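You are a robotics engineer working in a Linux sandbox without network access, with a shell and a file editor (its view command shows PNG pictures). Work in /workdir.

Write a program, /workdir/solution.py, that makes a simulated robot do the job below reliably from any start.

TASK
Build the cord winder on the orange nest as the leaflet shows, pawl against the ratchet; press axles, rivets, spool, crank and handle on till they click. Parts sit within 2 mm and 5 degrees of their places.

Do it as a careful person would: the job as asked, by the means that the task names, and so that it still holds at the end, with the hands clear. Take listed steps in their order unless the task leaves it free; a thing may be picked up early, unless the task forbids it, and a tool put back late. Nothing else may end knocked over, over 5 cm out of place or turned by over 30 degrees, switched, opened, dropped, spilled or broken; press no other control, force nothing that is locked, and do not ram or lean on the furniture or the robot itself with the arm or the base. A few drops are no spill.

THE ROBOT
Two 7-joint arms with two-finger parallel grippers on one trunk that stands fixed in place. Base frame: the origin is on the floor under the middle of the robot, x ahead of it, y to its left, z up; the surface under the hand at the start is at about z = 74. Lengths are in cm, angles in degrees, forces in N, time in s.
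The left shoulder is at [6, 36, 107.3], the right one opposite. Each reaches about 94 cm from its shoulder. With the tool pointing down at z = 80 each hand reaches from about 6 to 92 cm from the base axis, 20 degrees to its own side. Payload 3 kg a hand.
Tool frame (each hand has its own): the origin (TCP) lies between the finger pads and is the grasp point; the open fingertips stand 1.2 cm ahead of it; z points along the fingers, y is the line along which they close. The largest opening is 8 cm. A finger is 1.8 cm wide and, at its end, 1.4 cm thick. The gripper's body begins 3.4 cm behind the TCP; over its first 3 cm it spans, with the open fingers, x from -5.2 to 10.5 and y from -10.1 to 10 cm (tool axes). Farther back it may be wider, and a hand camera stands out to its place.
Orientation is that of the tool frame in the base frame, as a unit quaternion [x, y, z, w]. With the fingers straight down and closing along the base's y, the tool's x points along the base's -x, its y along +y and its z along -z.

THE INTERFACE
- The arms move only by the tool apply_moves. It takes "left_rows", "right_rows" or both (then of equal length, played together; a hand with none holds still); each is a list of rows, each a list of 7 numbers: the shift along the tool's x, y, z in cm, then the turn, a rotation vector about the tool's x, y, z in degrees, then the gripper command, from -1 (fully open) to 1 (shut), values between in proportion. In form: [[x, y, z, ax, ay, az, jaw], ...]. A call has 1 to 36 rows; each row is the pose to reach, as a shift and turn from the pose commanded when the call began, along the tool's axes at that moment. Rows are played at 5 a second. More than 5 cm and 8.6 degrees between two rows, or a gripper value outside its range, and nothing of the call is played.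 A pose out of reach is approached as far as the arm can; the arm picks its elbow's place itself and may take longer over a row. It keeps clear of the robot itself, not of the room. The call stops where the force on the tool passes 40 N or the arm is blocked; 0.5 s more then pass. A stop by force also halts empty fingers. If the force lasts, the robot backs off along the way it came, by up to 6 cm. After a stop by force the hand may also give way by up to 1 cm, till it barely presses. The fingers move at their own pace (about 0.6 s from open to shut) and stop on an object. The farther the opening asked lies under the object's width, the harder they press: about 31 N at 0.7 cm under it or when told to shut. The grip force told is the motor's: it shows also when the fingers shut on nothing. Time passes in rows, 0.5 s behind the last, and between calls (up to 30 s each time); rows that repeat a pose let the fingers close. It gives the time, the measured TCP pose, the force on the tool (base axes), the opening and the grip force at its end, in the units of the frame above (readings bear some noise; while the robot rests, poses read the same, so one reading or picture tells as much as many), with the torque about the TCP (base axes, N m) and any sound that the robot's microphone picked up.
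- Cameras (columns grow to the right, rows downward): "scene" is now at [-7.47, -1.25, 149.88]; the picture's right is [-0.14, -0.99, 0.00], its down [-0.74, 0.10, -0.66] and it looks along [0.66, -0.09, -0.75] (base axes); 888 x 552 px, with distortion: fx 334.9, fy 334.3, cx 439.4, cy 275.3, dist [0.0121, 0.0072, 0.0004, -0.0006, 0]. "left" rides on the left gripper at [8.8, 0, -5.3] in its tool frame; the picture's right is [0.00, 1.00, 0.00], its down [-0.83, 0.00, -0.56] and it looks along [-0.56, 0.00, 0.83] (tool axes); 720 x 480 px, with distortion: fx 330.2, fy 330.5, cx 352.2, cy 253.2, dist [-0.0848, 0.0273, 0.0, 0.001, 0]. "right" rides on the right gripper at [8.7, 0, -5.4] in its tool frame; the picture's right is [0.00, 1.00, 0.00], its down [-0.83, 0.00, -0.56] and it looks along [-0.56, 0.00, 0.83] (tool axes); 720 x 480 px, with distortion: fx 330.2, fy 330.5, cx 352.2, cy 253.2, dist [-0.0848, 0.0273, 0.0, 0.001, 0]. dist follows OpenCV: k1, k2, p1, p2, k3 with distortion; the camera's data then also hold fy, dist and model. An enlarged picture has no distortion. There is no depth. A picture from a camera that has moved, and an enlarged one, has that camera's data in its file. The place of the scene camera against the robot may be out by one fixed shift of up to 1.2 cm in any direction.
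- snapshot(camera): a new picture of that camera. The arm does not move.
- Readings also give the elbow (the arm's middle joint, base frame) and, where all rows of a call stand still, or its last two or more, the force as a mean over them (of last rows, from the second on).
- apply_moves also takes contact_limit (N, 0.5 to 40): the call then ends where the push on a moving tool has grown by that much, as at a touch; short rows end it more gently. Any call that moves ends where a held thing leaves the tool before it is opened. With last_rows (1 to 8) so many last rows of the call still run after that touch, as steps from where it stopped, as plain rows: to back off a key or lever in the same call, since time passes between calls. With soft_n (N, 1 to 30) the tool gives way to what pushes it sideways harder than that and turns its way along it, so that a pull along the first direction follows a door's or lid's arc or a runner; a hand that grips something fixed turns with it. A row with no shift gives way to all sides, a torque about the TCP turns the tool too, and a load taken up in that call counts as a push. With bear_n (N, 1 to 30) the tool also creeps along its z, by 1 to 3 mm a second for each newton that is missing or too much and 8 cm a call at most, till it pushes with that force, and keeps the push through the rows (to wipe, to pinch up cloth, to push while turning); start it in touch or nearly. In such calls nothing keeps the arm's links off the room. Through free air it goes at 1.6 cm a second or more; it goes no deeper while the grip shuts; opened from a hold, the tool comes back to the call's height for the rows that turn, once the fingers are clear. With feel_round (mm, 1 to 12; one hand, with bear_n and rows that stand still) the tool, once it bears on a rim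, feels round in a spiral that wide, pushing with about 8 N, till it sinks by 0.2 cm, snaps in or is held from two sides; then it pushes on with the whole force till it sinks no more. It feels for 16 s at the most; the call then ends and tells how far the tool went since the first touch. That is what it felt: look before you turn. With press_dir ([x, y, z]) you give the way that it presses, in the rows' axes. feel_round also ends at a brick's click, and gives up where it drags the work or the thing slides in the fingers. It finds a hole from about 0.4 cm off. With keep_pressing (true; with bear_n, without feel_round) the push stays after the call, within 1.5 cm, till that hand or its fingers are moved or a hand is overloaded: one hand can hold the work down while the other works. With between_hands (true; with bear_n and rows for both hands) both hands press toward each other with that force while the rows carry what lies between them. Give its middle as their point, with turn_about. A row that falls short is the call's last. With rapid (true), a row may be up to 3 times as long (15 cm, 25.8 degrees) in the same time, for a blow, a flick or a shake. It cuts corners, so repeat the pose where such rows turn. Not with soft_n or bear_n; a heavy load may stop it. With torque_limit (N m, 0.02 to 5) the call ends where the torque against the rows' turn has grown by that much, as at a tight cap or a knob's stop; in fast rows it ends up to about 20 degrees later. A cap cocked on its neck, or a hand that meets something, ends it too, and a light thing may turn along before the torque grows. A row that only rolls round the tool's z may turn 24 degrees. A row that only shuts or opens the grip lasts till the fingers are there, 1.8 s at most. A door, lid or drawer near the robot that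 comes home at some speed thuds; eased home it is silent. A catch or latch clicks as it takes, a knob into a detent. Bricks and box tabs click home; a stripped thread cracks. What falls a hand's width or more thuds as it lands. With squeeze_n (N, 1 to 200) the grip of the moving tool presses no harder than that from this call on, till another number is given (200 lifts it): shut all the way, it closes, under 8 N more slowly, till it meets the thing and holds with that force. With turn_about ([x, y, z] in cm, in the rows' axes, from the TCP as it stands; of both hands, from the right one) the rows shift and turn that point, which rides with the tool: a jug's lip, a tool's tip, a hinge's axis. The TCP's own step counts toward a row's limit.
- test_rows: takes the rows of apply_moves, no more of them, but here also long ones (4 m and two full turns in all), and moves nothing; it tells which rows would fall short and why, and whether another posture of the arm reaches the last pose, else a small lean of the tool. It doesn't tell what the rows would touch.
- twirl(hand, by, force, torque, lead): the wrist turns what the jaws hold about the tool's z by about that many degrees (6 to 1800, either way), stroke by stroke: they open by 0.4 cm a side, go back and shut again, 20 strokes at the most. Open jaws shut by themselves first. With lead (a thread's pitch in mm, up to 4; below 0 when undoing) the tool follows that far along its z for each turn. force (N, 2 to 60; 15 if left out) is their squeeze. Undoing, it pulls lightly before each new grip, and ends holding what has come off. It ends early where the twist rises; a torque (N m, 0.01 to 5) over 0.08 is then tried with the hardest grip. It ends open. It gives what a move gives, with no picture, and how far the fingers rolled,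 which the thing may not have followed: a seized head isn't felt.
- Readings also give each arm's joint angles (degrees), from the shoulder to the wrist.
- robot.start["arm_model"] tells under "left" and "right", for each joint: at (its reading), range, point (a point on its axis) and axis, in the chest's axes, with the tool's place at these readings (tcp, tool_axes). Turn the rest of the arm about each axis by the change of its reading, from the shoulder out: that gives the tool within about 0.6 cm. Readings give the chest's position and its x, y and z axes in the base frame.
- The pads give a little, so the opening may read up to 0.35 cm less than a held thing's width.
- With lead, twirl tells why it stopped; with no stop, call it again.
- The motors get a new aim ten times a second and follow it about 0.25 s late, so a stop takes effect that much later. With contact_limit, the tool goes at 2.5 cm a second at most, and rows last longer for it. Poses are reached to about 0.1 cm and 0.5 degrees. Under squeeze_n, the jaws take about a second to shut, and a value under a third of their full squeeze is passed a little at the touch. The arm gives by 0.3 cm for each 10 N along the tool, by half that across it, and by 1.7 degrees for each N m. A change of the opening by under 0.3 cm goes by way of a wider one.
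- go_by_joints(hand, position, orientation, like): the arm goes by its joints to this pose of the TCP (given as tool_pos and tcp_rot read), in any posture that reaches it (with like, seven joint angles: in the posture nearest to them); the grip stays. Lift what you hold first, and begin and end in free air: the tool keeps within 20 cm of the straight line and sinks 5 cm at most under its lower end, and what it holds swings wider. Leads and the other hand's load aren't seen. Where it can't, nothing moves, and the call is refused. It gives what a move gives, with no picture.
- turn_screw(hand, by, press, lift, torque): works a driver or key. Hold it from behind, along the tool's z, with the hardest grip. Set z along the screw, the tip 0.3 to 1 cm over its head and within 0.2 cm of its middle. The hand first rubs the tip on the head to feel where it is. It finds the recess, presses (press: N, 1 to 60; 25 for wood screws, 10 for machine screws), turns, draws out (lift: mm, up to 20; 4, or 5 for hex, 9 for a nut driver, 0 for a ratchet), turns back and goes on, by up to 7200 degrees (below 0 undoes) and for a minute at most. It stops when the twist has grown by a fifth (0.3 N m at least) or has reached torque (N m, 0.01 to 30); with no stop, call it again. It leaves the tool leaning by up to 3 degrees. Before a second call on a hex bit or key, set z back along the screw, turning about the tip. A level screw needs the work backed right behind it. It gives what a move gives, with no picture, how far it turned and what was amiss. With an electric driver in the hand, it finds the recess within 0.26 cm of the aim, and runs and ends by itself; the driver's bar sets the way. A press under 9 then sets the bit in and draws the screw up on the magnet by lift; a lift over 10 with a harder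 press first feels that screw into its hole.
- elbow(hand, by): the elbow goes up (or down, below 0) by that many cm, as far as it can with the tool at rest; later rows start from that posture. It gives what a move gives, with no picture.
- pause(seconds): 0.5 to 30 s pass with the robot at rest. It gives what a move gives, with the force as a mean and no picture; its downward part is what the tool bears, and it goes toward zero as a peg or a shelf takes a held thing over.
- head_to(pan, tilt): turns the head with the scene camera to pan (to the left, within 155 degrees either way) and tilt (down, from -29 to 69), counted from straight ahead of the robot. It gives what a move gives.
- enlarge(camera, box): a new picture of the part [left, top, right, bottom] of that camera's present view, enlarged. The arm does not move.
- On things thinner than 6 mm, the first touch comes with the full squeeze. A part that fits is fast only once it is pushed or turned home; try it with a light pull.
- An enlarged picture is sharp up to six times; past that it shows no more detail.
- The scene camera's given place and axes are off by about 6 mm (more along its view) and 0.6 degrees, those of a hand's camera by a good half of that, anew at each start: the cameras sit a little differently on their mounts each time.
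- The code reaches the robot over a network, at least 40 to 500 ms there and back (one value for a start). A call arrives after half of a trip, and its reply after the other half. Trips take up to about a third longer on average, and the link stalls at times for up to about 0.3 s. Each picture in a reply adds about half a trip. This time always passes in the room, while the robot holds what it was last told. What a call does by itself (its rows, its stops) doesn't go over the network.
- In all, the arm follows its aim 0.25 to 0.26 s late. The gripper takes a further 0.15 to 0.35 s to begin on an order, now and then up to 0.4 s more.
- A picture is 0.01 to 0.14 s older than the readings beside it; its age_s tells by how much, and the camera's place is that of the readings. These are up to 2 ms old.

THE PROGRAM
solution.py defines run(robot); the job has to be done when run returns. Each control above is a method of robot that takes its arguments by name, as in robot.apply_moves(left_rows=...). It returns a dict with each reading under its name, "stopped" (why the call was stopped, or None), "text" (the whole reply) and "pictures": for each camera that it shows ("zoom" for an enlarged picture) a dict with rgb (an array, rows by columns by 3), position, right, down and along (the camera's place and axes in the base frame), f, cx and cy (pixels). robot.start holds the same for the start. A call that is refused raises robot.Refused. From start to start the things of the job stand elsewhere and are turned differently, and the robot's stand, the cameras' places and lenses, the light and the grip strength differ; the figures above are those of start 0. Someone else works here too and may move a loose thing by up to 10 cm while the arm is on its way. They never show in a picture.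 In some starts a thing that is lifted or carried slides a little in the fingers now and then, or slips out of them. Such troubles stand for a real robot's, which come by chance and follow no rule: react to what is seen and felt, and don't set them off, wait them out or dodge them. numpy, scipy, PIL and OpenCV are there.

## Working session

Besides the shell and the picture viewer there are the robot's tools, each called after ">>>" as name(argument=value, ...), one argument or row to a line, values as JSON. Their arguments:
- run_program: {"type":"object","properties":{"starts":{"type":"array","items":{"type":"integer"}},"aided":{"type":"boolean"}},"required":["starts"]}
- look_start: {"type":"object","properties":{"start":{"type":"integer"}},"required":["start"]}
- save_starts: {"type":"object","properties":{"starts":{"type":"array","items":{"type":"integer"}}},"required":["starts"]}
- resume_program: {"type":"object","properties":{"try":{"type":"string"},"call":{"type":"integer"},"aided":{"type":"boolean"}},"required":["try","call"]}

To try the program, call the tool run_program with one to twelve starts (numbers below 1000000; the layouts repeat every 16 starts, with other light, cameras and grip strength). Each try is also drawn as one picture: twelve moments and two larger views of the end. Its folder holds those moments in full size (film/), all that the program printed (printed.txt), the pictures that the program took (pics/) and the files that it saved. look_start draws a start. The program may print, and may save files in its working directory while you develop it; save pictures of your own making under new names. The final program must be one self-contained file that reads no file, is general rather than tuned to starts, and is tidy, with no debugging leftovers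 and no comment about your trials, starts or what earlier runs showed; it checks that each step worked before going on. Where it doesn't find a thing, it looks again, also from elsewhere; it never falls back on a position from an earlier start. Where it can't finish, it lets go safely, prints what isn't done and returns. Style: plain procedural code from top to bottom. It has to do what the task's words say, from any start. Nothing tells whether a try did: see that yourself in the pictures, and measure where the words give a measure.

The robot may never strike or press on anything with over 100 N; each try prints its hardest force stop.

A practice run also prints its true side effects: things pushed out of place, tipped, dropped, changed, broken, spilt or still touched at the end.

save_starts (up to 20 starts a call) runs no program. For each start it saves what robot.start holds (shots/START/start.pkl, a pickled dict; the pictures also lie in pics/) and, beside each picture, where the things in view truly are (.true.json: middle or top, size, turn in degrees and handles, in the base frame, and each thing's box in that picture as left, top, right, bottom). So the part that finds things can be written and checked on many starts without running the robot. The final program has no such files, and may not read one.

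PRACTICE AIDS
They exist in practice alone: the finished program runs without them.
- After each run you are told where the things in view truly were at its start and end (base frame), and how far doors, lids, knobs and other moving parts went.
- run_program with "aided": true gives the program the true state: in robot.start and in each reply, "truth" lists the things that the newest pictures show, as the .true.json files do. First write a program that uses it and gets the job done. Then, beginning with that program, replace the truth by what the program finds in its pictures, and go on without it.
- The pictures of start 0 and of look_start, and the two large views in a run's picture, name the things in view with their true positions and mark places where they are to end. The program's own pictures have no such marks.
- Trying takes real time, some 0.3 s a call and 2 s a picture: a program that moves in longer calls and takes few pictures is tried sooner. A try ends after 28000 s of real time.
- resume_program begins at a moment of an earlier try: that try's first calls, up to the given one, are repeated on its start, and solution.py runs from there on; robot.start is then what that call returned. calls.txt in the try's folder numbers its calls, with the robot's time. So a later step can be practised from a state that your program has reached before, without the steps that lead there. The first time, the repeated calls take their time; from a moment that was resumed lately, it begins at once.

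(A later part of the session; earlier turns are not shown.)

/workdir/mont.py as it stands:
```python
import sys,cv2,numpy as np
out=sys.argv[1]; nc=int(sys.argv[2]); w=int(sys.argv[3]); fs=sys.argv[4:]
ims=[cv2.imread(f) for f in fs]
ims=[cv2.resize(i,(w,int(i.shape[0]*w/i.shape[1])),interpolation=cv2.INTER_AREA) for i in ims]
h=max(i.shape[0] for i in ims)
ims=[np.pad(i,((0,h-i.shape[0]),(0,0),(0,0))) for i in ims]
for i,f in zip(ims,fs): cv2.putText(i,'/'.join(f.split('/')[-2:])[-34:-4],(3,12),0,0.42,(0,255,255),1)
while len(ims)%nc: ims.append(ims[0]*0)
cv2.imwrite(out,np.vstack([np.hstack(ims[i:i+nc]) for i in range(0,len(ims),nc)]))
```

```bash
cd /workdir && ls runs/027_start33 | grep crank | grep jpg | head -12; python3 mont.py pics/a.png 1 1800 runs/027_start33/o377_near_crank.jpg runs/027_start33/o384_near_crank.jpg runs/027_start33/o387_hand_crank.jpg runs/027_start33/o390_near_crank.jpg runs/027_start33/o405_hand_crank.jpg;  grep -n "merits crank" runs/027_start33/log.txt | sed -n 1,30p | cut -c1-160; sed -n 2205,2225p runs/027_start33/log.txt | cut -c1-200
```

```text
o348_near_crank.jpg
o371_near_crank.jpg
o374_hand_crank.jpg
o377_near_crank.jpg
o384_near_crank.jpg
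o387_hand_crank.jpg
o390_near_crank.jpg
o393_hand_crank.jpg
o396_near_crank.jpg
o399_hand_crank.jpg
o402_near_crank.jpg
o405_hand_crank.jpg
58:[ 183   155 v35] merits crank [(0, 0.78), (90, 0.9), (87, 0.9), (22, 0.79)]
59:[ 184   155 v35] merits crank [(0, 0.33), (86, 0.37), (86, 0.29), (84, 0.22)]
63:[ 191   155 v35] merits crank [(0, 0.43), (94, 0.43), (15, 0.3), (8, 0.35)]
67:[ 199   155 v35] merits crank [(0, 0.44), (86, 0.27), (175, 0.31), (82, 0.27)]
71:[ 206   155 v35] merits crank [(0, 0.34), (91, 0.21), (166, 0.27), (178, 0.22)]
75:[ 213   155 v35] merits crank [(0, 0.3), (7, 0.24), (84, 0.21), (93, 0.21)]
79:[ 220   155 v35] merits crank [(0, 0.25), (90, 0.19), (86, 0.19), (93, 0.18)]
83:[ 227   155 v35] merits crank [(0, 0.25), (9, 0.16), (84, 0.1), (85, 0.1)]
87:[ 233   155 v35] merits crank [(0, 0.28), (98, 0.09), (95, 0.09), (94, 0.09)]
91:[ 240   155 v35] merits crank [(0, 0.22), (93, 0.2), (92, 0.18), (73, 0.09)]
2199:[2451  3453 v348] merits crank [(0, 0.75), (89, 0.89), (89, 0.89), (22, 0.79), (22, 0.79), (89, 0.89)]
2200:[2451  3453 v348] merits crank [(0, 0.68), (89, 0.88), (89, 0.88), (21, 0.73), (21, 0.73), (89, 0.88)]
2250:[2522  3570 v368] merits crank [(0, 0.79), (90, 0.89), (90, 0.89), (16, 0.74)]
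2256:[2534  3594 v371] merits crank [(0, 0.72), (89, 0.89), (89, 0.89), (19, 0.76), (19, 0.76), (89, 0.89)]
2257:[2534  3594 v371] merits crank [(0, 0.64), (89, 0.87), (89, 0.87), (19, 0.69), (19, 0.69), (89, 0.87)]
2306:[2580  3676 v377] merits crank [(0, 0.73), (23, 0.89), (23, 0.89), (21, 0.8), (95, 0.68), (23, 0.89)]
2307:[2580  3676 v377] merits crank [(0, 0.65), (23, 0.88), (23, 0.88), (22, 0.8), (96, 0.59), (23, 0.88)]
2335:[2604  3725 v381] merits crank [(0, 0.84), (5, 0.76), (19, 0.77), (14, 0.57)]
2344:[2616  3750 v384] merits crank [(0, 0.81), (3, 0.77), (18, 0.76), (103, 0.74), (92, 0.7), (3, 0.77)]
2345:[2616  3750 v384] merits crank [(0, 0.75), (3, 0.7), (17, 0.7), (104, 0.69), (93, 0.61), (3, 0.7)]
2381:[2652  3811 v390] merits crank [(0, 0.8), (4, 0.75), (18, 0.75), (99, 0.67), (105, 0.67), (4, 0.75)]
2382:[2652  3811 v390] merits crank [(0, 0.72), (4, 0.68), (18, 0.65), (100, 0.61), (107, 0.59), (4, 0.68)]
2422:[2689  3877 v396] merits crank [(0, 0.78), (4, 0.73), (4, 0.73), (18, 0.71), (17, 0.72), (4, 0.73)]
2423:[2689  3877 v396] merits crank [(0, 0.73), (3, 0.68), (3, 0.68), (18, 0.63), (16, 0.64), (3, 0.68)]
2462:[2725  3940 v402] merits crank [(0, 0.8), (6, 0.75), (17, 0.74), (99, 0.66), (106, 0.62), (6, 0.75)]
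2463:[2725  3940 v402] merits crank [(0, 0.71), (6, 0.69), (18, 0.64), (100, 0.59), (108, 0.55), (6, 0.69)]
2801:[3336  4295 v412] merits crank [(0, 0.79), (4, 0.73), (4, 0.73), (17, 0.71), (15, 0.74), (4, 0.73)]
2802:[3337  4295 v412] merits crank [(0, 0.73), (4, 0.67), (4, 0.67), (17, 0.64), (15, 0.67), (4, 0.67)]
2839:[3389  4356 v418] merits crank [(0, 0.8), (4, 0.75), (17, 0.75), (17, 0.73), (99, 0.67), (4, 0.75)]
2840:[3389  4356 v418] merits crank [(0, 0.71), (6, 0.69), (18, 0.64), (17, 0.65), (100, 0.61), (6, 0.69)]
[2458  3462 v349] still there crank 0.79 0.66
[2458  3462 v349] play right 1 {'contact_limit': 4.0} [73.29, -29.16, 78.71] miss [0.03 0.07 0.  ] F [0.2, -0.1, 0.1] w 6.08  {'stops so far': '9, the hardest at 40 N'}
[2458  3463 v349] play right 1 {'contact_limit': 4.0} [73.13, -29.19, 78.17] miss [ 0.01  0.04 -0.05] F [0.1, -1.0, 0.9] w 6.08  {'stops so far': '9, the hardest at 40 N'}
[2459  3464 v349] play right 1 {'contact_limit': 4.0} [73.04, -29.09, 77.78] miss [0.04 0.11 0.02] F [0.3, -0.8, 0.2] w 6.08  {'stops so far': '9, the hardest at 40 N'}
[2459  3465 v349] play right 1 {'contact_limit': 4.0} [72.88, -29.08, 77.27] miss [0.01 0.12 0.  ] F [0.4, 0.7, 1.2] w 6.08  {'stops so far': '9, the hardest at 40 N'}
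[2460  3466 v349] play right 1 {'contact_limit': 4.0} [72.75, -29.12, 76.77] miss [ 0.    0.07 -0.01] F [0.3, 0.5, 0.1] w 6.08  {'stops so far': '9, the hardest at 40 N'}
[2460  3466 v349] play right 1 {'contact_limit': 4.0} [72.58, -29.03, 76.33] miss [-0.05  0.13  0.03] F [-0.6, 0.5, 1.5] w 6.08  {'stops so far': '9, the hardest at 40 N'}
[2460  3467 v349] play right 1 {'contact_limit': 4.0} [72.58, -29.06, 75.77] miss [ 0.04  0.09 -0.03] F [0.5, -0.2, 0.4] w 6.08  {'stops so far': '9, the hardest at 40 N'}
[2461  3468 v349] play right 1 {'contact_limit': 4.0} [72.47, -29.07, 75.79] miss [-0.04  0.07 -0.03] F [0.0, -0.7, -0.4] w 6.08  {'stops so far': '9, the hardest at 40 N'}
[2461  3469 v349] play right 1 {'contact_limit': 4.0} [72.47, -29.07, 75.77] miss [-0.06  0.06 -0.06] F [-0.4, 0.6, 0.5] w 6.08  {'stops so far': '9, the hardest at 40 N'}
[2461  3470 v349] play right 1 {'contact_limit': 4.0} [72.54, -29.12, 75.87] miss [-0.01  0.    0.03] F [-0.7, 0.0, 0.9] w 6.08  {'stops so far': '9, the hardest at 40 N'}
[2462  3471 v349] play right 2 {} [72.55, -29.09, 75.96] miss [-0.    0.03  0.12] F [0.3, 0.3, 0.4] w 4.41  {'stops so far': '9, the hardest at 40 N'}
[2463  3473 v349] play right 6 {} [72.7, -29.3, 77.4] miss [ 0.15 -0.18 -2.44] F [0.4, -4.0, 6.8] w 0.0 stopped in row 3 (right hand): the held thing left the tool; the commanded pose is now the measu
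[2463  3474 v349] TROUBLE Trouble('the crank slipped out of the fingers') 
[2464  3475 v349] play right 8 {} [72.7, -29.12, 82.0] miss [-0.03  0.16 -0.39] F [0.5, -0.3, -0.2] w 0.0  {'stops so far': '9, the hardest at 40 N'}
[2466  3478 v349] travel right [58.34, -33.54, 92.98] miss [0.01 0.02 0.01] [  3  10  -1 126   2  50 -81] w 0.0  {'stops so far': '9, the hardest at 40 N'}
[2467  3481 v349] travel right [44.0, -38.0, 104.03] miss [0.   0.   0.03] [ -3 -27   0 151   0  56  -3] w 0.0  {'stops so far': '9, the hardest at 40 N'}
[2468  3484 v349] travel left [47.97, 17.74, 95.74] miss [-0.   -0.01 -0.03] [ 24  -5   0 144 -11  41  50] w 8.02  {'stops so far': '9, the hardest at 40 N'}
[2469  3486 v349] travel left [51.91, -2.59, 87.49] miss [-0.02 -0.05 -0.04] [ 44  23  -2 119 -21  35  89] w 8.02  {'stops so far': '9, the hardest at 40 N'}
[2471  3489 v350] travel left [54.94, 8.59, 87.49] miss [ 0.03 -0.   -0.04] [ 24  16   5 133  17  18 -46] w 8.02  {'stops so far': '9, the hardest at 40 N'}
[2474  3494 v351] travel left [60.64, 1.98, 91.81] miss [-0.01 -0.    0.02] [  32   26    0  105    0   48 -133] w 8.02  {'stops so far': '9, the hardest at 40 N'}
```

View /workdir/pics/a.png

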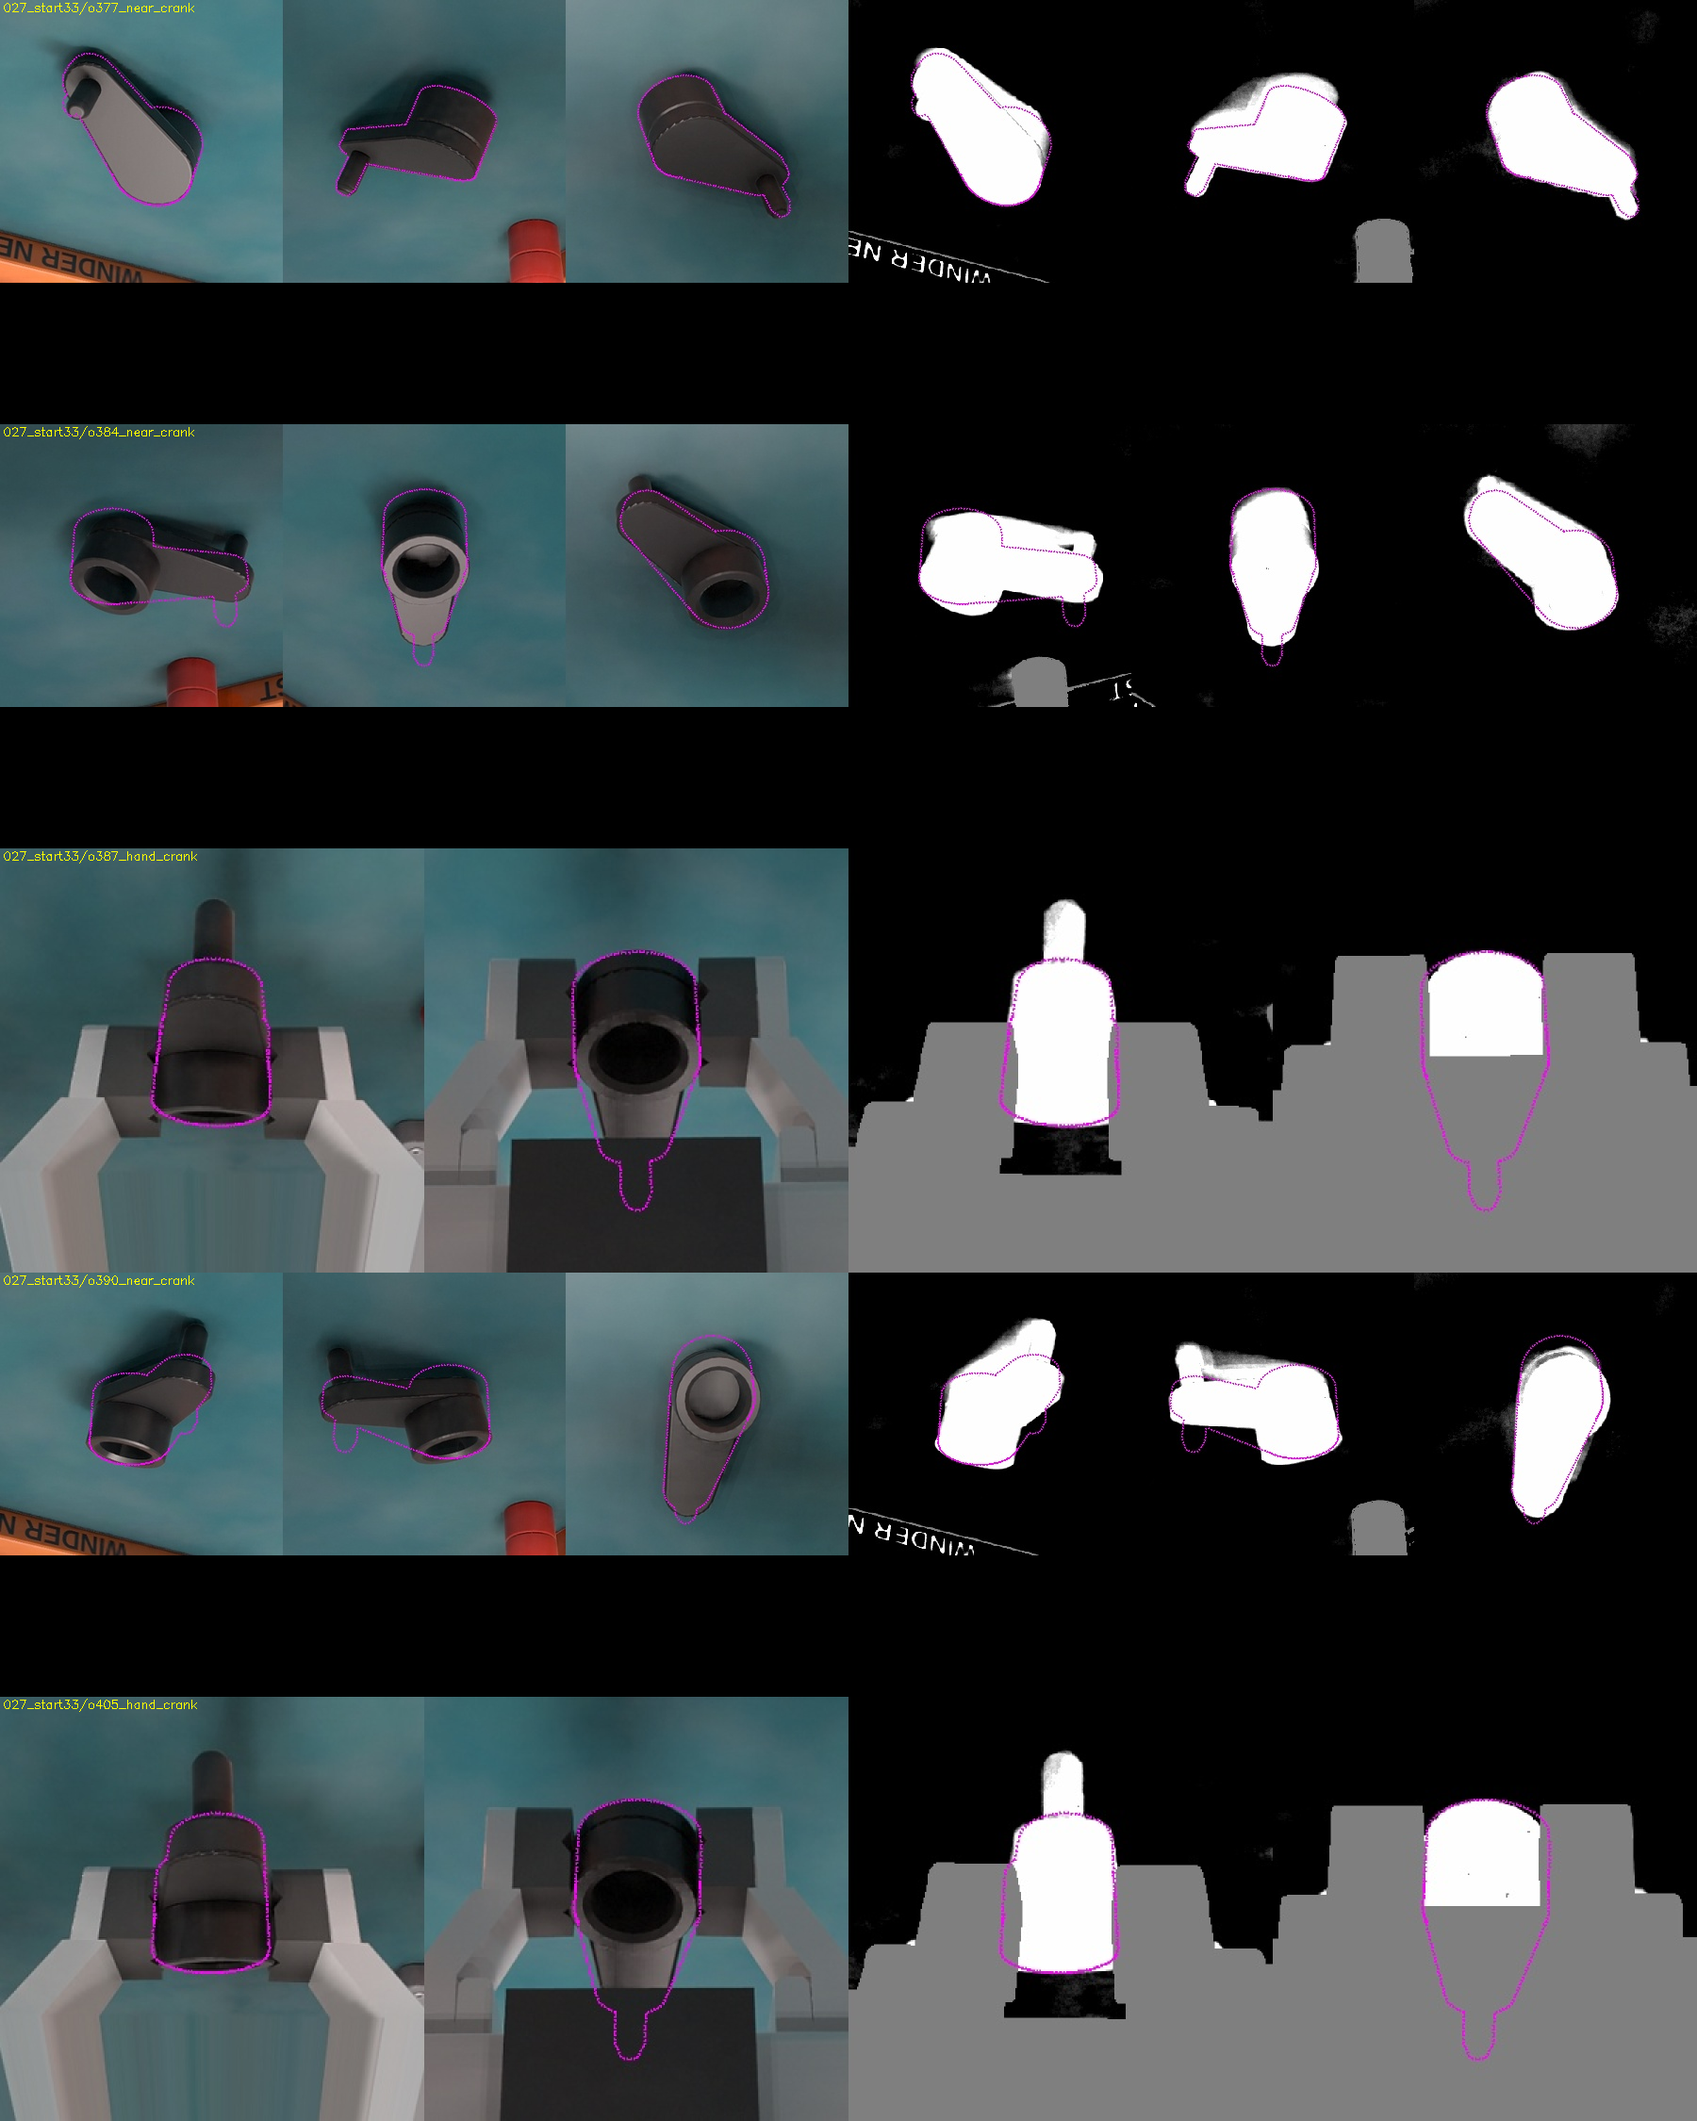

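```bash
cd /workdir && grep -n "stopped\|TROUBLE" runs/027_start33/log.txt | grep -v "contact_limit" | cut -c1-260 | head -40
```

```text
393:[ 604   641 v75] travel right [58.2, 2.63, 81.14] miss [-0.82 -0.29 -0.02] [ 34  38   2 103  -1  38 -52] w 0.01 stopped (right hand): the held thing left the tool; the commanded pose is now the measured one 
394:[ 604   644 v75] TROUBLE Trouble('the axle slipped out of the fingers') 
2217:[2463  3473 v349] play right 6 {} [72.7, -29.3, 77.4] miss [ 0.15 -0.18 -2.44] F [0.4, -4.0, 6.8] w 0.0 stopped in row 3 (right hand): the held thing left the tool; the commanded pose is now the measured one {'stops so far': '9, the hardest at 40 N'}
2218:[2463  3474 v349] TROUBLE Trouble('the crank slipped out of the fingers') 
2327:[2593  3702 v378] TROUBLE Trouble('the crank slipped out of the fingers') 
2328:[2593  3703 v378] play right 8 {} [44.86, 1.58, 79.7] miss [-0.02 -0.01 -5.02] F [-0.1, -0.3, -0.5] w 0.03 stopped in row 1 (right hand): the held thing left the tool; the commanded pose is now the measured one {'stops so far': '9, the hardest at 40 N'}
```

```bash
cd /workdir && cat src/10_base.py | sed -n 95,382p
```

```text
# ---------------------------------------------------------------- moving

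def tool_frame(position, yaw=0.0, pitch=0.0):
    """The tool pointing down, pitched away from its camera's side and then turned."""
    return shift(position) @ spin(yaw) @ turn([0, -pitch, 0]) @ DOWN


def tool(hand):
    """The measured pose of a tool."""
    T = shift(W["reply"][hand + "_tool_pos"])
    T[:3, :3] = Rotation.from_quat(W["reply"][hand + "_tcp_rot"]).as_matrix()
    return T


def arm_frames(hand, joints):
    """The tool's pose at some joint angles, and how each joint moves it."""
    model = W["arm"][hand]
    T, lines = shift(W["chest"]), []
    for angle, at, point, axis in zip(joints, model["at"], model["point"], model["axis"]):
        lines.append((apply(T, point), T[:3, :3] @ axis))
        step = turn(unit(axis) * (angle - at))
        step[:3, 3] = point - step[:3, :3] @ point
        T = T @ step
    end = shift(model["tcp"])
    end[:3, :3] = np.transpose(model["tool_axes"])
    T = T @ end
    points, axes = np.array(lines).transpose(1, 0, 2)
    return T, np.c_[np.radians(np.cross(axes, T[:3, 3] - points)), axes * 0.3].T


def bearings(hand, T):
    """The direction of the wrist from the shoulder and about the wrist's roll, for tool poses."""
    away, R = T[..., :3, 3] - 20.7 * T[..., :3, 2] - W["shoulder"][hand], T @ DOWN
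    azimuth = np.degrees(np.arctan2(away[..., 1], away[..., 0]))
    twist = np.degrees(np.arctan2(R[..., 1, 0] - R[..., 0, 1], R[..., 0, 0] + R[..., 1, 1]))
    return azimuth, -45 + wrap(SIDE[hand] * (twist - azimuth) + 45)


def posture(hand, T, margin=8.0):
    """Joint angles with the elbow up that reach a tool pose, or None."""
    azimuth, roll = bearings(hand, T)
    liked = np.array([-SIDE[hand] * azimuth, 20, 0, 105, 0, 55, roll])
    weights = 1 / np.array([1, 0.1, 2, 0.1, 0.6, 0.1, 0.1])
    joints = liked.copy()
    for count in range(40):
        here, slopes = arm_frames(hand, joints)
        miss = np.r_[T[:3, 3] - here[:3, 3], rotation_of(T @ inverse(here)) * 0.3]
        if count > 5 and np.linalg.norm(miss) < 0.02:
            low, high = np.transpose(W["arm"][hand]["range"])
            joints[6] = -45 + wrap(joints[6] + 45)
            return joints if (joints > low + margin).all() and (joints < high - margin).all() else None
        pull = (liked - joints) * 0.5 * (count < 8)
        solve = (slopes * weights).T @ np.linalg.inv((slopes * weights) @ slopes.T + 1e-4 * np.eye(6))
        step = pull + solve @ (miss - slopes @ pull)
        joints += step * min(1, 25 / np.abs(step).max())
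    return None


def reach_left(hand, T):
    """How much reach an arm has left at tool poses, in cm."""
    flange = T[..., :3, 3] - 20.7 * T[..., :3, 2] - W["shoulder"][hand]
    along = (flange * T[..., :3, 2]).sum(-1)
    return 71.9 - np.hypot(along, np.sqrt((flange ** 2).sum(-1) - along ** 2) - 8.8)


def reachable(hand, T, spare=0.6):
    return reach_left(hand, T) > spare and posture(hand, T) is not None


def held(hand):
    return next((part for part in W["parts"] if part.get("hand") == hand), None)


def width_of(hand):
    return W["reply"][hand + "_grip_width"]


def take_note(reply):
    """Keeps the readings of a reply, counts clicks, and breaks off where a part has left the fingers."""
    W["reply"] = reply
    W["clicks"] += any(sound in reply.get("heard", "") for sound in ("snap", "click"))
    if reply["stopped"]:
        W["aim"] = {hand: tool(hand) for hand in SIDE}
    for hand in SIDE:
        part = held(hand)
        if part and width_of(hand) < 0.15:
            del part["hand"]
            part["pose"] = None
            raise Trouble(f"the {part['kind']} slipped out of the fingers")


def play(hand, poses, jaws=None, **options):
    """Plays tool poses as rows and keeps track of the commanded pose."""
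    if jaws is None:
        jaws = [W["opening"][hand]] * len(poses)
    for first in range(0, len(poses), 36):
        rows = []
        for T, opening in zip(poses[first:first + 36], jaws[first:first + 36]):
            step = inverse(W["aim"][hand]) @ T
            rows.append([float(v) for v in (*step[:3, 3], *rotation_of(step), np.clip(1 - opening / 4, -1, 1))])
        reply = W["robot"].apply_moves(**{hand + "_rows": rows}, **options)
        log("play", hand, len(rows), options, reply[hand + "_tool_pos"], "miss", np.round(reply[hand + "_tool_pos"] - T[:3, 3], 2), "F", reply[hand + "_force"], "w", reply[hand + "_grip_width"], reply["stopped"] or "", extra(reply))  #DBG
        W["aim"][hand], W["opening"][hand] = T, opening
        take_note(reply)
        miss = inverse(T) @ tool(hand)
        if np.linalg.norm(miss[:3, 3]) > 0.9 or np.linalg.norm(rotation_of(miss)) > 1.2 or "bear_n" in options:
            W["aim"][hand] = tool(hand)
        if reply["stopped"]:
            break
    return reply


def line(A, B, step):
    """Poses from A to B in a straight line."""
    count = np.ceil(max(np.linalg.norm(B[:3, 3] - A[:3, 3]) / step, np.linalg.norm(rotation_of(inverse(A) @ B)) / 8, 1))
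    return [blend(A, B, share) for share in np.arange(1, count + 1) / count]


def move(hand, *stations, step=4.5, rest=0, **options):
    """Moves a tool through the given poses in straight lines."""
    poses = [W["aim"][hand]]
    for T in stations:
        poses += line(poses[-1], T, step)
    return play(hand, poses[1:] + [poses[-1]] * rest, **options)


def halfway(hand, start, end):
    """The posture halfway along the straight line between two, and whether the way by the joints strays from it."""
    A, B, middle = (arm_frames(hand, joints)[0] for joints in (start, end, (start + end) / 2))
    between = (A[:3, 3] + B[:3, 3]) / 2
    strays = middle[2, 3] < min(A[2, 3], B[2, 3]) - 1 or np.linalg.norm(middle[:3, 3] - between) > 6
    middle[:3, 3] = between
    return posture(hand, middle, 3), strays


def route(hand, start, end, depth=2):
    """The postures by way of which the tool keeps near the straight line."""
    middle, strays = halfway(hand, start, end)
    if middle is None or not strays or depth == 0:
        return [end]
    return route(hand, start, middle, depth - 1) + route(hand, middle, end, depth - 1)


def joints_of(hand):
    return np.array(W["reply"][hand + "_joint angles"])


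def take_posture(hand, joints, T, depth=3):
    """Takes a tool to a pose by the joints, in halves where the robot refuses the whole way."""
    try:
        reply = W["robot"].go_by_joints(hand=hand, position=T[:3, 3].tolist(), like=joints.tolist(),
                                        orientation=Rotation.from_matrix(T[:3, :3]).as_quat().tolist())
    except W["robot"].Refused as refusal:
        log("REFUSED", hand, np.round(joints_of(hand)), np.round(joints), np.round(T[:3, 3], 1), depth, refusal)  #DBG
        middle = halfway(hand, joints_of(hand), joints)[0]
        if middle is None or depth == 0:
            raise Trouble("the arm finds no way to a pose") from refusal
        take_posture(hand, middle, arm_frames(hand, middle)[0], depth - 1)
        return take_posture(hand, joints, T, depth - 1)
    log("travel", hand, reply[hand + "_tool_pos"], "miss", np.round(reply[hand + "_tool_pos"] - T[:3, 3], 2), np.int32(reply[hand + "_joint angles"]), "w", reply[hand + "_grip_width"], reply["stopped"] or "", extra(reply))  #DBG
    W["aim"][hand] = T
    take_note(reply)
    if reply["stopped"]:
        raise Trouble("the arm was stopped on its way")


def travel(hand, T):
    """Takes a tool through free air by the joints, which also puts the elbow back on top."""
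    end = posture(hand, T, 3)
    if end is None:
        raise Trouble("a pose is out of reach")
    for joints in route(hand, joints_of(hand), end)[:-1]:
        take_posture(hand, joints, arm_frames(hand, joints)[0])
    take_posture(hand, end, T)


def wait(seconds=0.5):
    take_note(W["robot"].pause(seconds=seconds))


def park(hand, by=travel):
    """Takes a hand out of the way, to its own side."""
    home = tool_frame([44, 38 * SIDE[hand], W["table"] + 30])
    if np.linalg.norm(W["aim"][hand][:3, 3] - home[:3, 3]) > 2:
        by(hand, home)


# ---------------------------------------------------------------- cameras

def project(view, points):
    local = apply(inverse(view["T"]), points)
    return local[..., :2] / np.maximum(local[..., 2:], 0.1) * view["f"] + view["centre"]


def rays(view, pixels):
    flat = (np.asarray(pixels, float) - view["centre"]) / view["f"]
    return np.concatenate([flat, np.ones_like(flat[..., :1])], -1) @ view["T"][:3, :3].T


def on_plane(view, pixels, z):
    ray = rays(view, pixels)
    return view["T"][:3, 3] + ray * (z - view["T"][2, 3]) / ray[..., 2:]


def sample(image, pixels, border=cv2.BORDER_REPLICATE):
    """The image at the given pixels, for an array of pixels of any shape."""
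    pixels = np.asarray(pixels, np.float32)
    flat = pixels.reshape(-1, 2)
    padded = np.zeros((len(flat) // 1024 + 1) * 1024 * 2, np.float32)
    padded[:flat.size] = flat.ravel()
    out = cv2.remap(image, padded.reshape(-1, 1024, 2), None, cv2.INTER_LINEAR, borderMode=border)
    return out.reshape(-1, *image.shape[2:])[:len(flat)].reshape(*pixels.shape[:-1], *image.shape[2:])


def in_picture(view, pixels, margin=0):
    height, width = view["rgb"].shape[:2]
    return ((pixels >= margin) & (pixels <= np.array([width - 1, height - 1]) - margin)).all(-1)


def correct(view):
    """Puts the calibration of its camera into a picture's pose."""
    camera = W["camera"][view["camera"]]
    view["T"] = shift(camera["shift"]) @ view["given"] @ camera["error"]
    return view


def shoot(camera, point=None, radius=None):
    """An undistorted picture of the whole view, or of the surroundings of a point."""
    picture = W["camera"][camera]
    height, width = picture["size"]
    box = [0, 0, width, height]
    if point is not None:
        lens = tool(camera) @ W["camera"][camera]["lens"] @ W["camera"][camera]["error"]
        local = apply(inverse(lens), point)
        flat = local[:2] / local[2]
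        middle = flat * (1 + picture["bend"] * (flat @ flat)) * picture["f"] + picture["centre"]
        half = np.clip(radius * picture["f"] * np.linalg.norm(local) / local[2] ** 2, height / 12, height / 2)
        half = half * np.array([width / height, 1])
        middle = np.clip(middle, half, [width, height] - half)
        box = [int(round(v)) for v in (*(middle - half), *(middle + half))]
    zoom = W["robot"].enlarge(camera=camera, box=box)["pictures"]["zoom"]
    given = shift(zoom["position"])
    given[:3, :3] = Rotation.from_matrix(np.c_[zoom["right"], zoom["down"], zoom["along"]]).as_matrix()
    view = {"camera": camera, "given": given, "rgb": zoom["rgb"], "f": zoom["f"],
            "centre": np.array([zoom["cx"], zoom["cy"]])}
    if camera in SIDE:
        view["tcp"] = tool(camera)[:3, 3]
        view["hands"] = [(tool(hand), width_of(hand)) for hand in (camera, OTHER[camera])]
    keep(view)  #DBG
    return correct(view)


def viewpoint(point, distance, yaw, pitch=0.0, off_axis=0.0):
    """The tool pose whose camera sees a point from that distance, so many degrees over the picture's middle."""
    T = tool_frame([0, 0, 0], yaw, pitch)
    seen = distance * np.array([0, -np.sin(np.radians(off_axis)), np.cos(np.radians(off_axis))])
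    return shift(point - apply(T @ LENS, seen)) @ T


def look(hand, T, point=None, radius=None):
    """Takes a picture from a tool pose."""
    travel(hand, T)
    wait()
    return shoot(hand, point, radius)


def top_view(view, frame, half, cell):
    """The picture as it falls on the x-y plane of a frame, rows along y and columns along x."""
    xs, ys = (np.arange(-h, h + cell / 2, cell) for h in half)
    points = np.stack([*np.meshgrid(xs, ys), np.zeros((len(ys), len(xs)))], -1)
    pixels = project(view, apply(frame, points))
    return sample(view["rgb"], pixels), in_picture(view, pixels), points


def begin(robot):
    cv2.setNumThreads(1)
    W.clear()
    W.update(robot=robot, reply=robot.start, table=74.0, parts=[], clicks=0, searches=0)
    W.update(chest=np.array(robot.start["chest position"]), arm=robot.start["arm_model"])
    W["shoulder"] = {hand: W["chest"] + W["arm"][hand]["point"][0] for hand in SIDE}
    W["aim"] = {hand: tool(hand) for hand in SIDE}
    W["opening"] = {hand: 8.0 for hand in SIDE}
    W["camera"] = {name: {"shift": np.zeros(3), "lens": LENS, "error": np.eye(4), "size": picture["rgb"].shape[:2],
                          "f": picture["f"], "centre": [picture["cx"], picture["cy"]], "bend": picture["dist"][0],
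                          "white": np.ones(3)}
                   for name, picture in robot.start["pictures"].items()}
    W["robot"] = Counted(robot)  #DBG
```

```bash
cd /workdir && grep -n "stops so far" runs/027_start33/log.txt | sed "s/.*stops so far': '//" | uniq -c; L=$(grep -n "stops so far" runs/027_start33/log.txt | head -1 | cut -d: -f1); echo $L; sed -n "$((L-22)),$((L+3))p" runs/027_start33/log.txt | cut -c1-230
```

```text
     14 1, the hardest at 40 N'}
    175 2, the hardest at 40 N'}
    103 3, the hardest at 40 N'}
     28 4, the hardest at 40 N'}
     15 5, the hardest at 40 N'}
     15 6, the hardest at 40 N'}
     46 7, the hardest at 40 N'}
     14 8, the hardest at 40 N'}
   1765 9, the hardest at 40 N'}
626
[ 844   972 v102] travel left [54.88, 8.53, 87.52] miss [-0.03 -0.06 -0.01] [ 23  16   6 133  16  19 -45] w 7.97  
[ 846   978 v103] travel left [60.62, 2.01, 91.83] miss [-0.03  0.03  0.04] [  32   26   -1  105    0   48 -133] w 7.97  
[ 848   982 v104] SITS axle [-0.01  0.01 -0.03] -1.0 agree 0.52 crisp 0.87 TRUTH d [-0.03 -0.01 -0.03] tilt 0.0/0 yaw -91.2/130.0
[ 848   982 v104] CASE [-0.075 -0.002  0.   ] -0.25 0.95 0.98 TRUTH d [-0.02  0.01  0.  ] tilt 0.0/0 yaw -90.2/-90.0
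[ 848   982 v104] CHECKPOINT s3 call 613
[ 848   982 v104] RSS 323 cpu 110
[ 849   982 v104] travel left [71.02, 36.56, 85.99] miss [ 0.    0.02 -0.02] [  -2   33    1  104   -1   42 -164] w 7.97  
[ 852   987 v105] travel left [67.12, 38.96, 82.96] miss [ 0.05 -0.04 -0.01] [ -7  29   5 121  16  18 -48] w 7.97  
[ 855   992 v106] travel left [68.81, 32.4, 83.03] miss [-0.02 -0.03  0.06] [ 10  32  -5 113 -19  30  82] w 7.97  
[ 856   998 v107] merits axle [(0, 0.86), (1, 0.82), (175, 0.61), (54, 0.63), (64, 0.52), (1, 0.81)]
[ 857   998 v107] merits axle [(0, 0.86), (0, 0.8), (175, 0.54), (52, 0.58), (64, 0.47), (1, 0.8)]
[ 857   998 v107] LOCATE axle 0.79 [71.18 36.64 74.  ] 0 TRUTH d [-0.02  0.04  0.01] tilt 0.0/0 yaw -90.0/49.0
[ 857   998 v107] PICK axle left cost 0.49 w 0.6 lean 0 tip [0.   0.   1.65]
[ 860   998 v107] travel left [71.2, 36.63, 80.3] miss [ 0.02 -0.01 -0.05] [ -1  39   0 103   0  37 -44] w 7.97  
[ 860  1003 v107] play left 2 {} [71.19, 36.63, 80.29] miss [ 0.01 -0.01 -0.06] F [-0.3, -0.5, -0.3] w 2.03  
[ 861  1005 v108] still there axle 0.77 0.95
[ 862  1005 v108] play left 1 {'contact_limit': 4.0} [71.2, 36.62, 79.82] miss [ 0.01 -0.01  0.02] F [0.5, 0.3, 0.3] w 2.03  
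[ 862  1006 v108] play left 1 {'contact_limit': 4.0} [71.2, 36.61, 79.31] miss [ 0.02 -0.03  0.01] F [-0.9, -0.4, 0.0] w 2.03  
[ 863  1007 v108] play left 1 {'contact_limit': 4.0} [71.18, 36.63, 78.84] miss [ 0.01 -0.02  0.03] F [0.5, -1.2, 0.0] w 2.03  
[ 863  1008 v108] play left 1 {'contact_limit': 4.0} [71.17, 36.73, 78.36] miss [-0.    0.08  0.05] F [-0.2, -0.3, -0.3] w 2.03  
[ 864  1009 v108] play left 1 {'contact_limit': 4.0} [71.19, 36.61, 77.83] miss [ 0.01 -0.    0.02] F [0.0, 0.3, 0.3] w 2.03  
[ 864  1010 v108] play left 1 {'contact_limit': 4.0} [71.16, 36.6, 77.26] miss [-0.01 -0.03 -0.06] F [0.6, 0.1, 0.2] w 2.03  
[ 865  1011 v108] play left 1 {'contact_limit': 4.0} [71.19, 36.65, 76.94] miss [0.02 0.01 0.08] F [-0.7, -1.0, -0.2] w 2.03 stopped in row 1 (left hand): the force on the tool passed its limit at 40 N (the readings are from after
[ 866  1012 v108] play left 7 {} [71.14, 36.59, 80.47] miss [-0.04 -0.05  0.03] F [-0.8, 0.8, 1.1] w 2.03  {'stops so far': '1, the hardest at 40 N'}
[ 868  1014 v108] travel left [70.96, 36.55, 86.04] miss [-0.   -0.03  0.03] [  -2   32    2  104   -1   42 -164] w 2.03  {'stops so far': '1, the hardest at 40 N'}
[ 868  1018 v108] play left 2 {} [70.97, 36.54, 86.04] miss [ 0.01 -0.04  0.03] F [0.2, -0.1, -0.4] w 7.99  {'stops so far': '1, the hardest at 40 N'}
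```

```bash
cd /workdir && grep -n "passed its limit" runs/027_start33/log.txt | cut -c1-330 | head -12; for n in $(grep -n "passed its limit at 40" runs/027_start33/log.txt | cut -d: -f1); do head -$n runs/027_start33/log.txt | grep "PICK\|LOCATE\|DRAG" | tail -2 | cut -c1-150; done; for r in runs/02[67]*; do echo $r $(grep -c "passed its limit" $r/log.txt) $(grep -c "passed its limit at 40" $r/log.txt); done
```

```text
626:[ 865  1011 v108] play left 1 {'contact_limit': 4.0} [71.19, 36.65, 76.94] miss [0.02 0.01 0.08] F [-0.7, -1.0, -0.2] w 2.03 stopped in row 1 (left hand): the force on the tool passed its limit at 40 N (the readings are from after the stop); the commanded pose is now the measured one {'stops so far': '1, the hardest at 40 N'
645:[ 886  1045 v112] play left 1 {'contact_limit': 4.0} [71.21, 36.6, 76.97] miss [0.04 0.02 0.14] F [-0.1, 0.1, 0.4] w 2.03 stopped in row 1 (left hand): the force on the tool passed its limit at 40 N (the readings are from after the stop); the commanded pose is now the measured one {'stops so far': '2, the hardest at 40 N'}
880:[1134  1466 v160] play left 1 {'contact_limit': 4.0} [71.2, 36.69, 76.93] miss [0.09 0.03 0.09] F [-0.6, 0.1, -0.2] w 2.06 stopped in row 1 (left hand): the force on the tool passed its limit at 40 N (the readings are from after the stop); the commanded pose is now the measured one {'stops so far': '3, the hardest at 40 N'}
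1018:[1267  1713 v188] play left 1 {'contact_limit': 4.0} [71.25, 36.63, 76.93] miss [ 0.14 -0.02  0.05] F [0.0, -0.1, 0.6] w 2.05 stopped in row 1 (left hand): the force on the tool passed its limit at 40 N (the readings are from after the stop); the commanded pose is now the measured one {'stops so far': '4, the hardest at 40 
1056:[1302  1782 v196] play left 1 {'contact_limit': 4.0} [71.14, 36.63, 76.94] miss [-0.02 -0.09  0.1 ] F [-1.4, 0.3, 2.2] w 1.98 stopped in row 1 (left hand): the force on the tool passed its limit at 40 N (the readings are from after the stop); the commanded pose is now the measured one {'stops so far': '5, the hardest at 40 
1076:[1320  1818 v200] play left 1 {'contact_limit': 4.0} [71.23, 36.64, 76.94] miss [ 0.02 -0.06  0.12] F [1.2, 0.2, -0.6] w 1.99 stopped in row 1 (left hand): the force on the tool passed its limit at 40 N (the readings are from after the stop); the commanded pose is now the measured one {'stops so far': '6, the hardest at 40 
1096:[1337  1853 v204] play left 1 {'contact_limit': 4.0} [71.2, 36.62, 76.93] miss [ 0.05 -0.01  0.13] F [0.1, -0.3, -0.3] w 2.02 stopped in row 1 (left hand): the force on the tool passed its limit at 40 N (the readings are from after the stop); the commanded pose is now the measured one {'stops so far': '7, the hardest at 40 
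1157:[1395  1961 v216] play left 1 {'contact_limit': 4.0} [71.2, 36.66, 76.94] miss [-0.02 -0.01  0.04] F [-1.4, -0.1, 2.4] w 1.95 stopped in row 1 (left hand): the force on the tool passed its limit at 40 N (the readings are from after the stop); the commanded pose is now the measured one {'stops so far': '8, the hardest at 40 
1176:[1414  1995 v220] play left 1 {'contact_limit': 4.0} [71.13, 36.57, 76.93] miss [ 0.03 -0.08  0.08] F [-0.8, -0.4, 0.9] w 1.99 stopped in row 1 (left hand): the force on the tool passed its limit at 40 N (the readings are from after the stop); the commanded pose is now the measured one {'stops so far': '9, the hardest at 40
[ 857   998 v107] LOCATE axle 0.79 [71.18 36.64 74.  ] 0 TRUTH d [-0.02  0.04  0.01] tilt 0.0/0 yaw -90.0/49.0
[ 857   998 v107] PICK axle left cost 0.49 w 0.6 lean 0 tip [0.   0.   1.65]
[ 877  1032 v111] LOCATE axle 0.78 [71.17 36.63 74.  ] 0 TRUTH d [-0.03  0.03  0.01] tilt 0.0/0 yaw -90.0/49.0
[ 878  1032 v111] PICK axle left cost 0.49 w 0.6 lean 0 tip [0.   0.   1.65]
[1127  1453 v159] LOCATE axle 0.79 [71.16 36.64 74.  ] 0 TRUTH d [-0.04  0.04  0.01] tilt 0.0/0 yaw -90.0/49.0
[1127  1453 v159] PICK axle left cost 0.49 w 0.6 lean 0 tip [0.   0.   1.65]
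[1261  1698 v187] LOCATE axle 0.79 [71.19 36.65 74.  ] 0 TRUTH d [-0.01  0.05  0.01] tilt 0.0/0 yaw -90.0/49.0
[1261  1698 v187] PICK axle left cost 0.49 w 0.6 lean 0 tip [0.   0.   1.65]
[1296  1769 v195] LOCATE axle 0.68 [71.18 36.67 74.  ] 0 TRUTH d [-0.02  0.07  0.01] tilt 0.0/0 yaw -90.0/49.0
[1297  1769 v195] PICK axle left cost 0.49 w 0.6 lean 0 tip [0.   0.   1.65]
[1313  1804 v199] LOCATE axle 0.74 [71.16 36.64 74.  ] 0 TRUTH d [-0.04  0.04  0.01] tilt 0.0/0 yaw -90.0/49.0
[1314  1804 v199] PICK axle left cost 0.49 w 0.6 lean 0 tip [0.   0.   1.65]
[1330  1839 v203] LOCATE axle 0.78 [71.17 36.64 74.  ] 0 TRUTH d [-0.03  0.04  0.01] tilt 0.0/0 yaw -90.0/49.0
[1330  1839 v203] PICK axle left cost 0.49 w 0.6 lean 0 tip [0.   0.   1.65]
[1387  1947 v215] LOCATE axle 0.79 [71.2  36.64 74.  ] 0 TRUTH d [-0.    0.04  0.01] tilt 0.0/0 yaw -90.0/49.0
[1388  1947 v215] PICK axle left cost 0.49 w 0.6 lean 0 tip [0.   0.   1.65]
[1407  1982 v219] LOCATE axle 0.8 [71.17 36.63 74.  ] 0 TRUTH d [-0.03  0.03  0.01] tilt 0.0/0 yaw -90.0/49.0
[1407  1982 v219] PICK axle left cost 0.49 w 0.6 lean 0 tip [0.   0.   1.65]
runs/026_start18 0 0
runs/026_start30 0 0
runs/026_start35 0 0
runs/026_start37 0 0
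runs/026_start39 0 0
runs/026_start40 0 0
runs/027_start32 0 0
runs/027_start33 9 9
runs/027_start36 0 0
runs/027_start41 0 0
runs/027_start45 0 0
runs/027_start47 0 0
```

```bash
cd /workdir && ls runs/027_start33/pics | sort -n | head -45 | tr '\n' ' '; python3 - <<'E'
import glob,os,cv2,numpy as np
d='runs/027_start33'
fs=sorted(glob.glob(d+'/pics/*zoom.png'),key=lambda f:int(os.path.basename(f).split('_')[0]))
n0=len(fs)-487
sel=[fs[n0+k] for k in (19,22,23,26)]
ims=[cv2.resize(cv2.imread(f),(900,600)) for f in sel]
cv2.imwrite('pics/a.png',np.vstack([np.hstack(ims[:2]),np.hstack(ims[2:])]))
print(sel)
E
```

```text
000_left.json 000_left.png 000_right.json 000_right.png 000_scene.json 000_scene.png 003_zoom.json 003_zoom.png 008_zoom.json 008_zoom.png 012_zoom.json 012_zoom.png 016_zoom.json 016_zoom.png 019_zoom.json 019_zoom.png 023_zoom.json 023_zoom.png 027_zoom.json 027_zoom.png 030_zoom.json 030_zoom.png 034_zoom.json 034_zoom.png 037_zoom.json 037_zoom.png 044_zoom.json 044_zoom.png 048_zoom.json 048_zoom.png 051_zoom.json 051_zoom.png 055_zoom.json 055_zoom.png 058_zoom.json 058_zoom.png 062_zoom.json 062_zoom.png 066_zoom.json 066_zoom.png 069_zoom.json 069_zoom.png 073_zoom.json 073_zoom.png 078_zoom.json ['runs/027_start33/pics/078_zoom.png', 'runs/027_start33/pics/089_zoom.png', 'runs/027_start33/pics/093_zoom.png', 'runs/027_start33/pics/103_zoom.png']
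```

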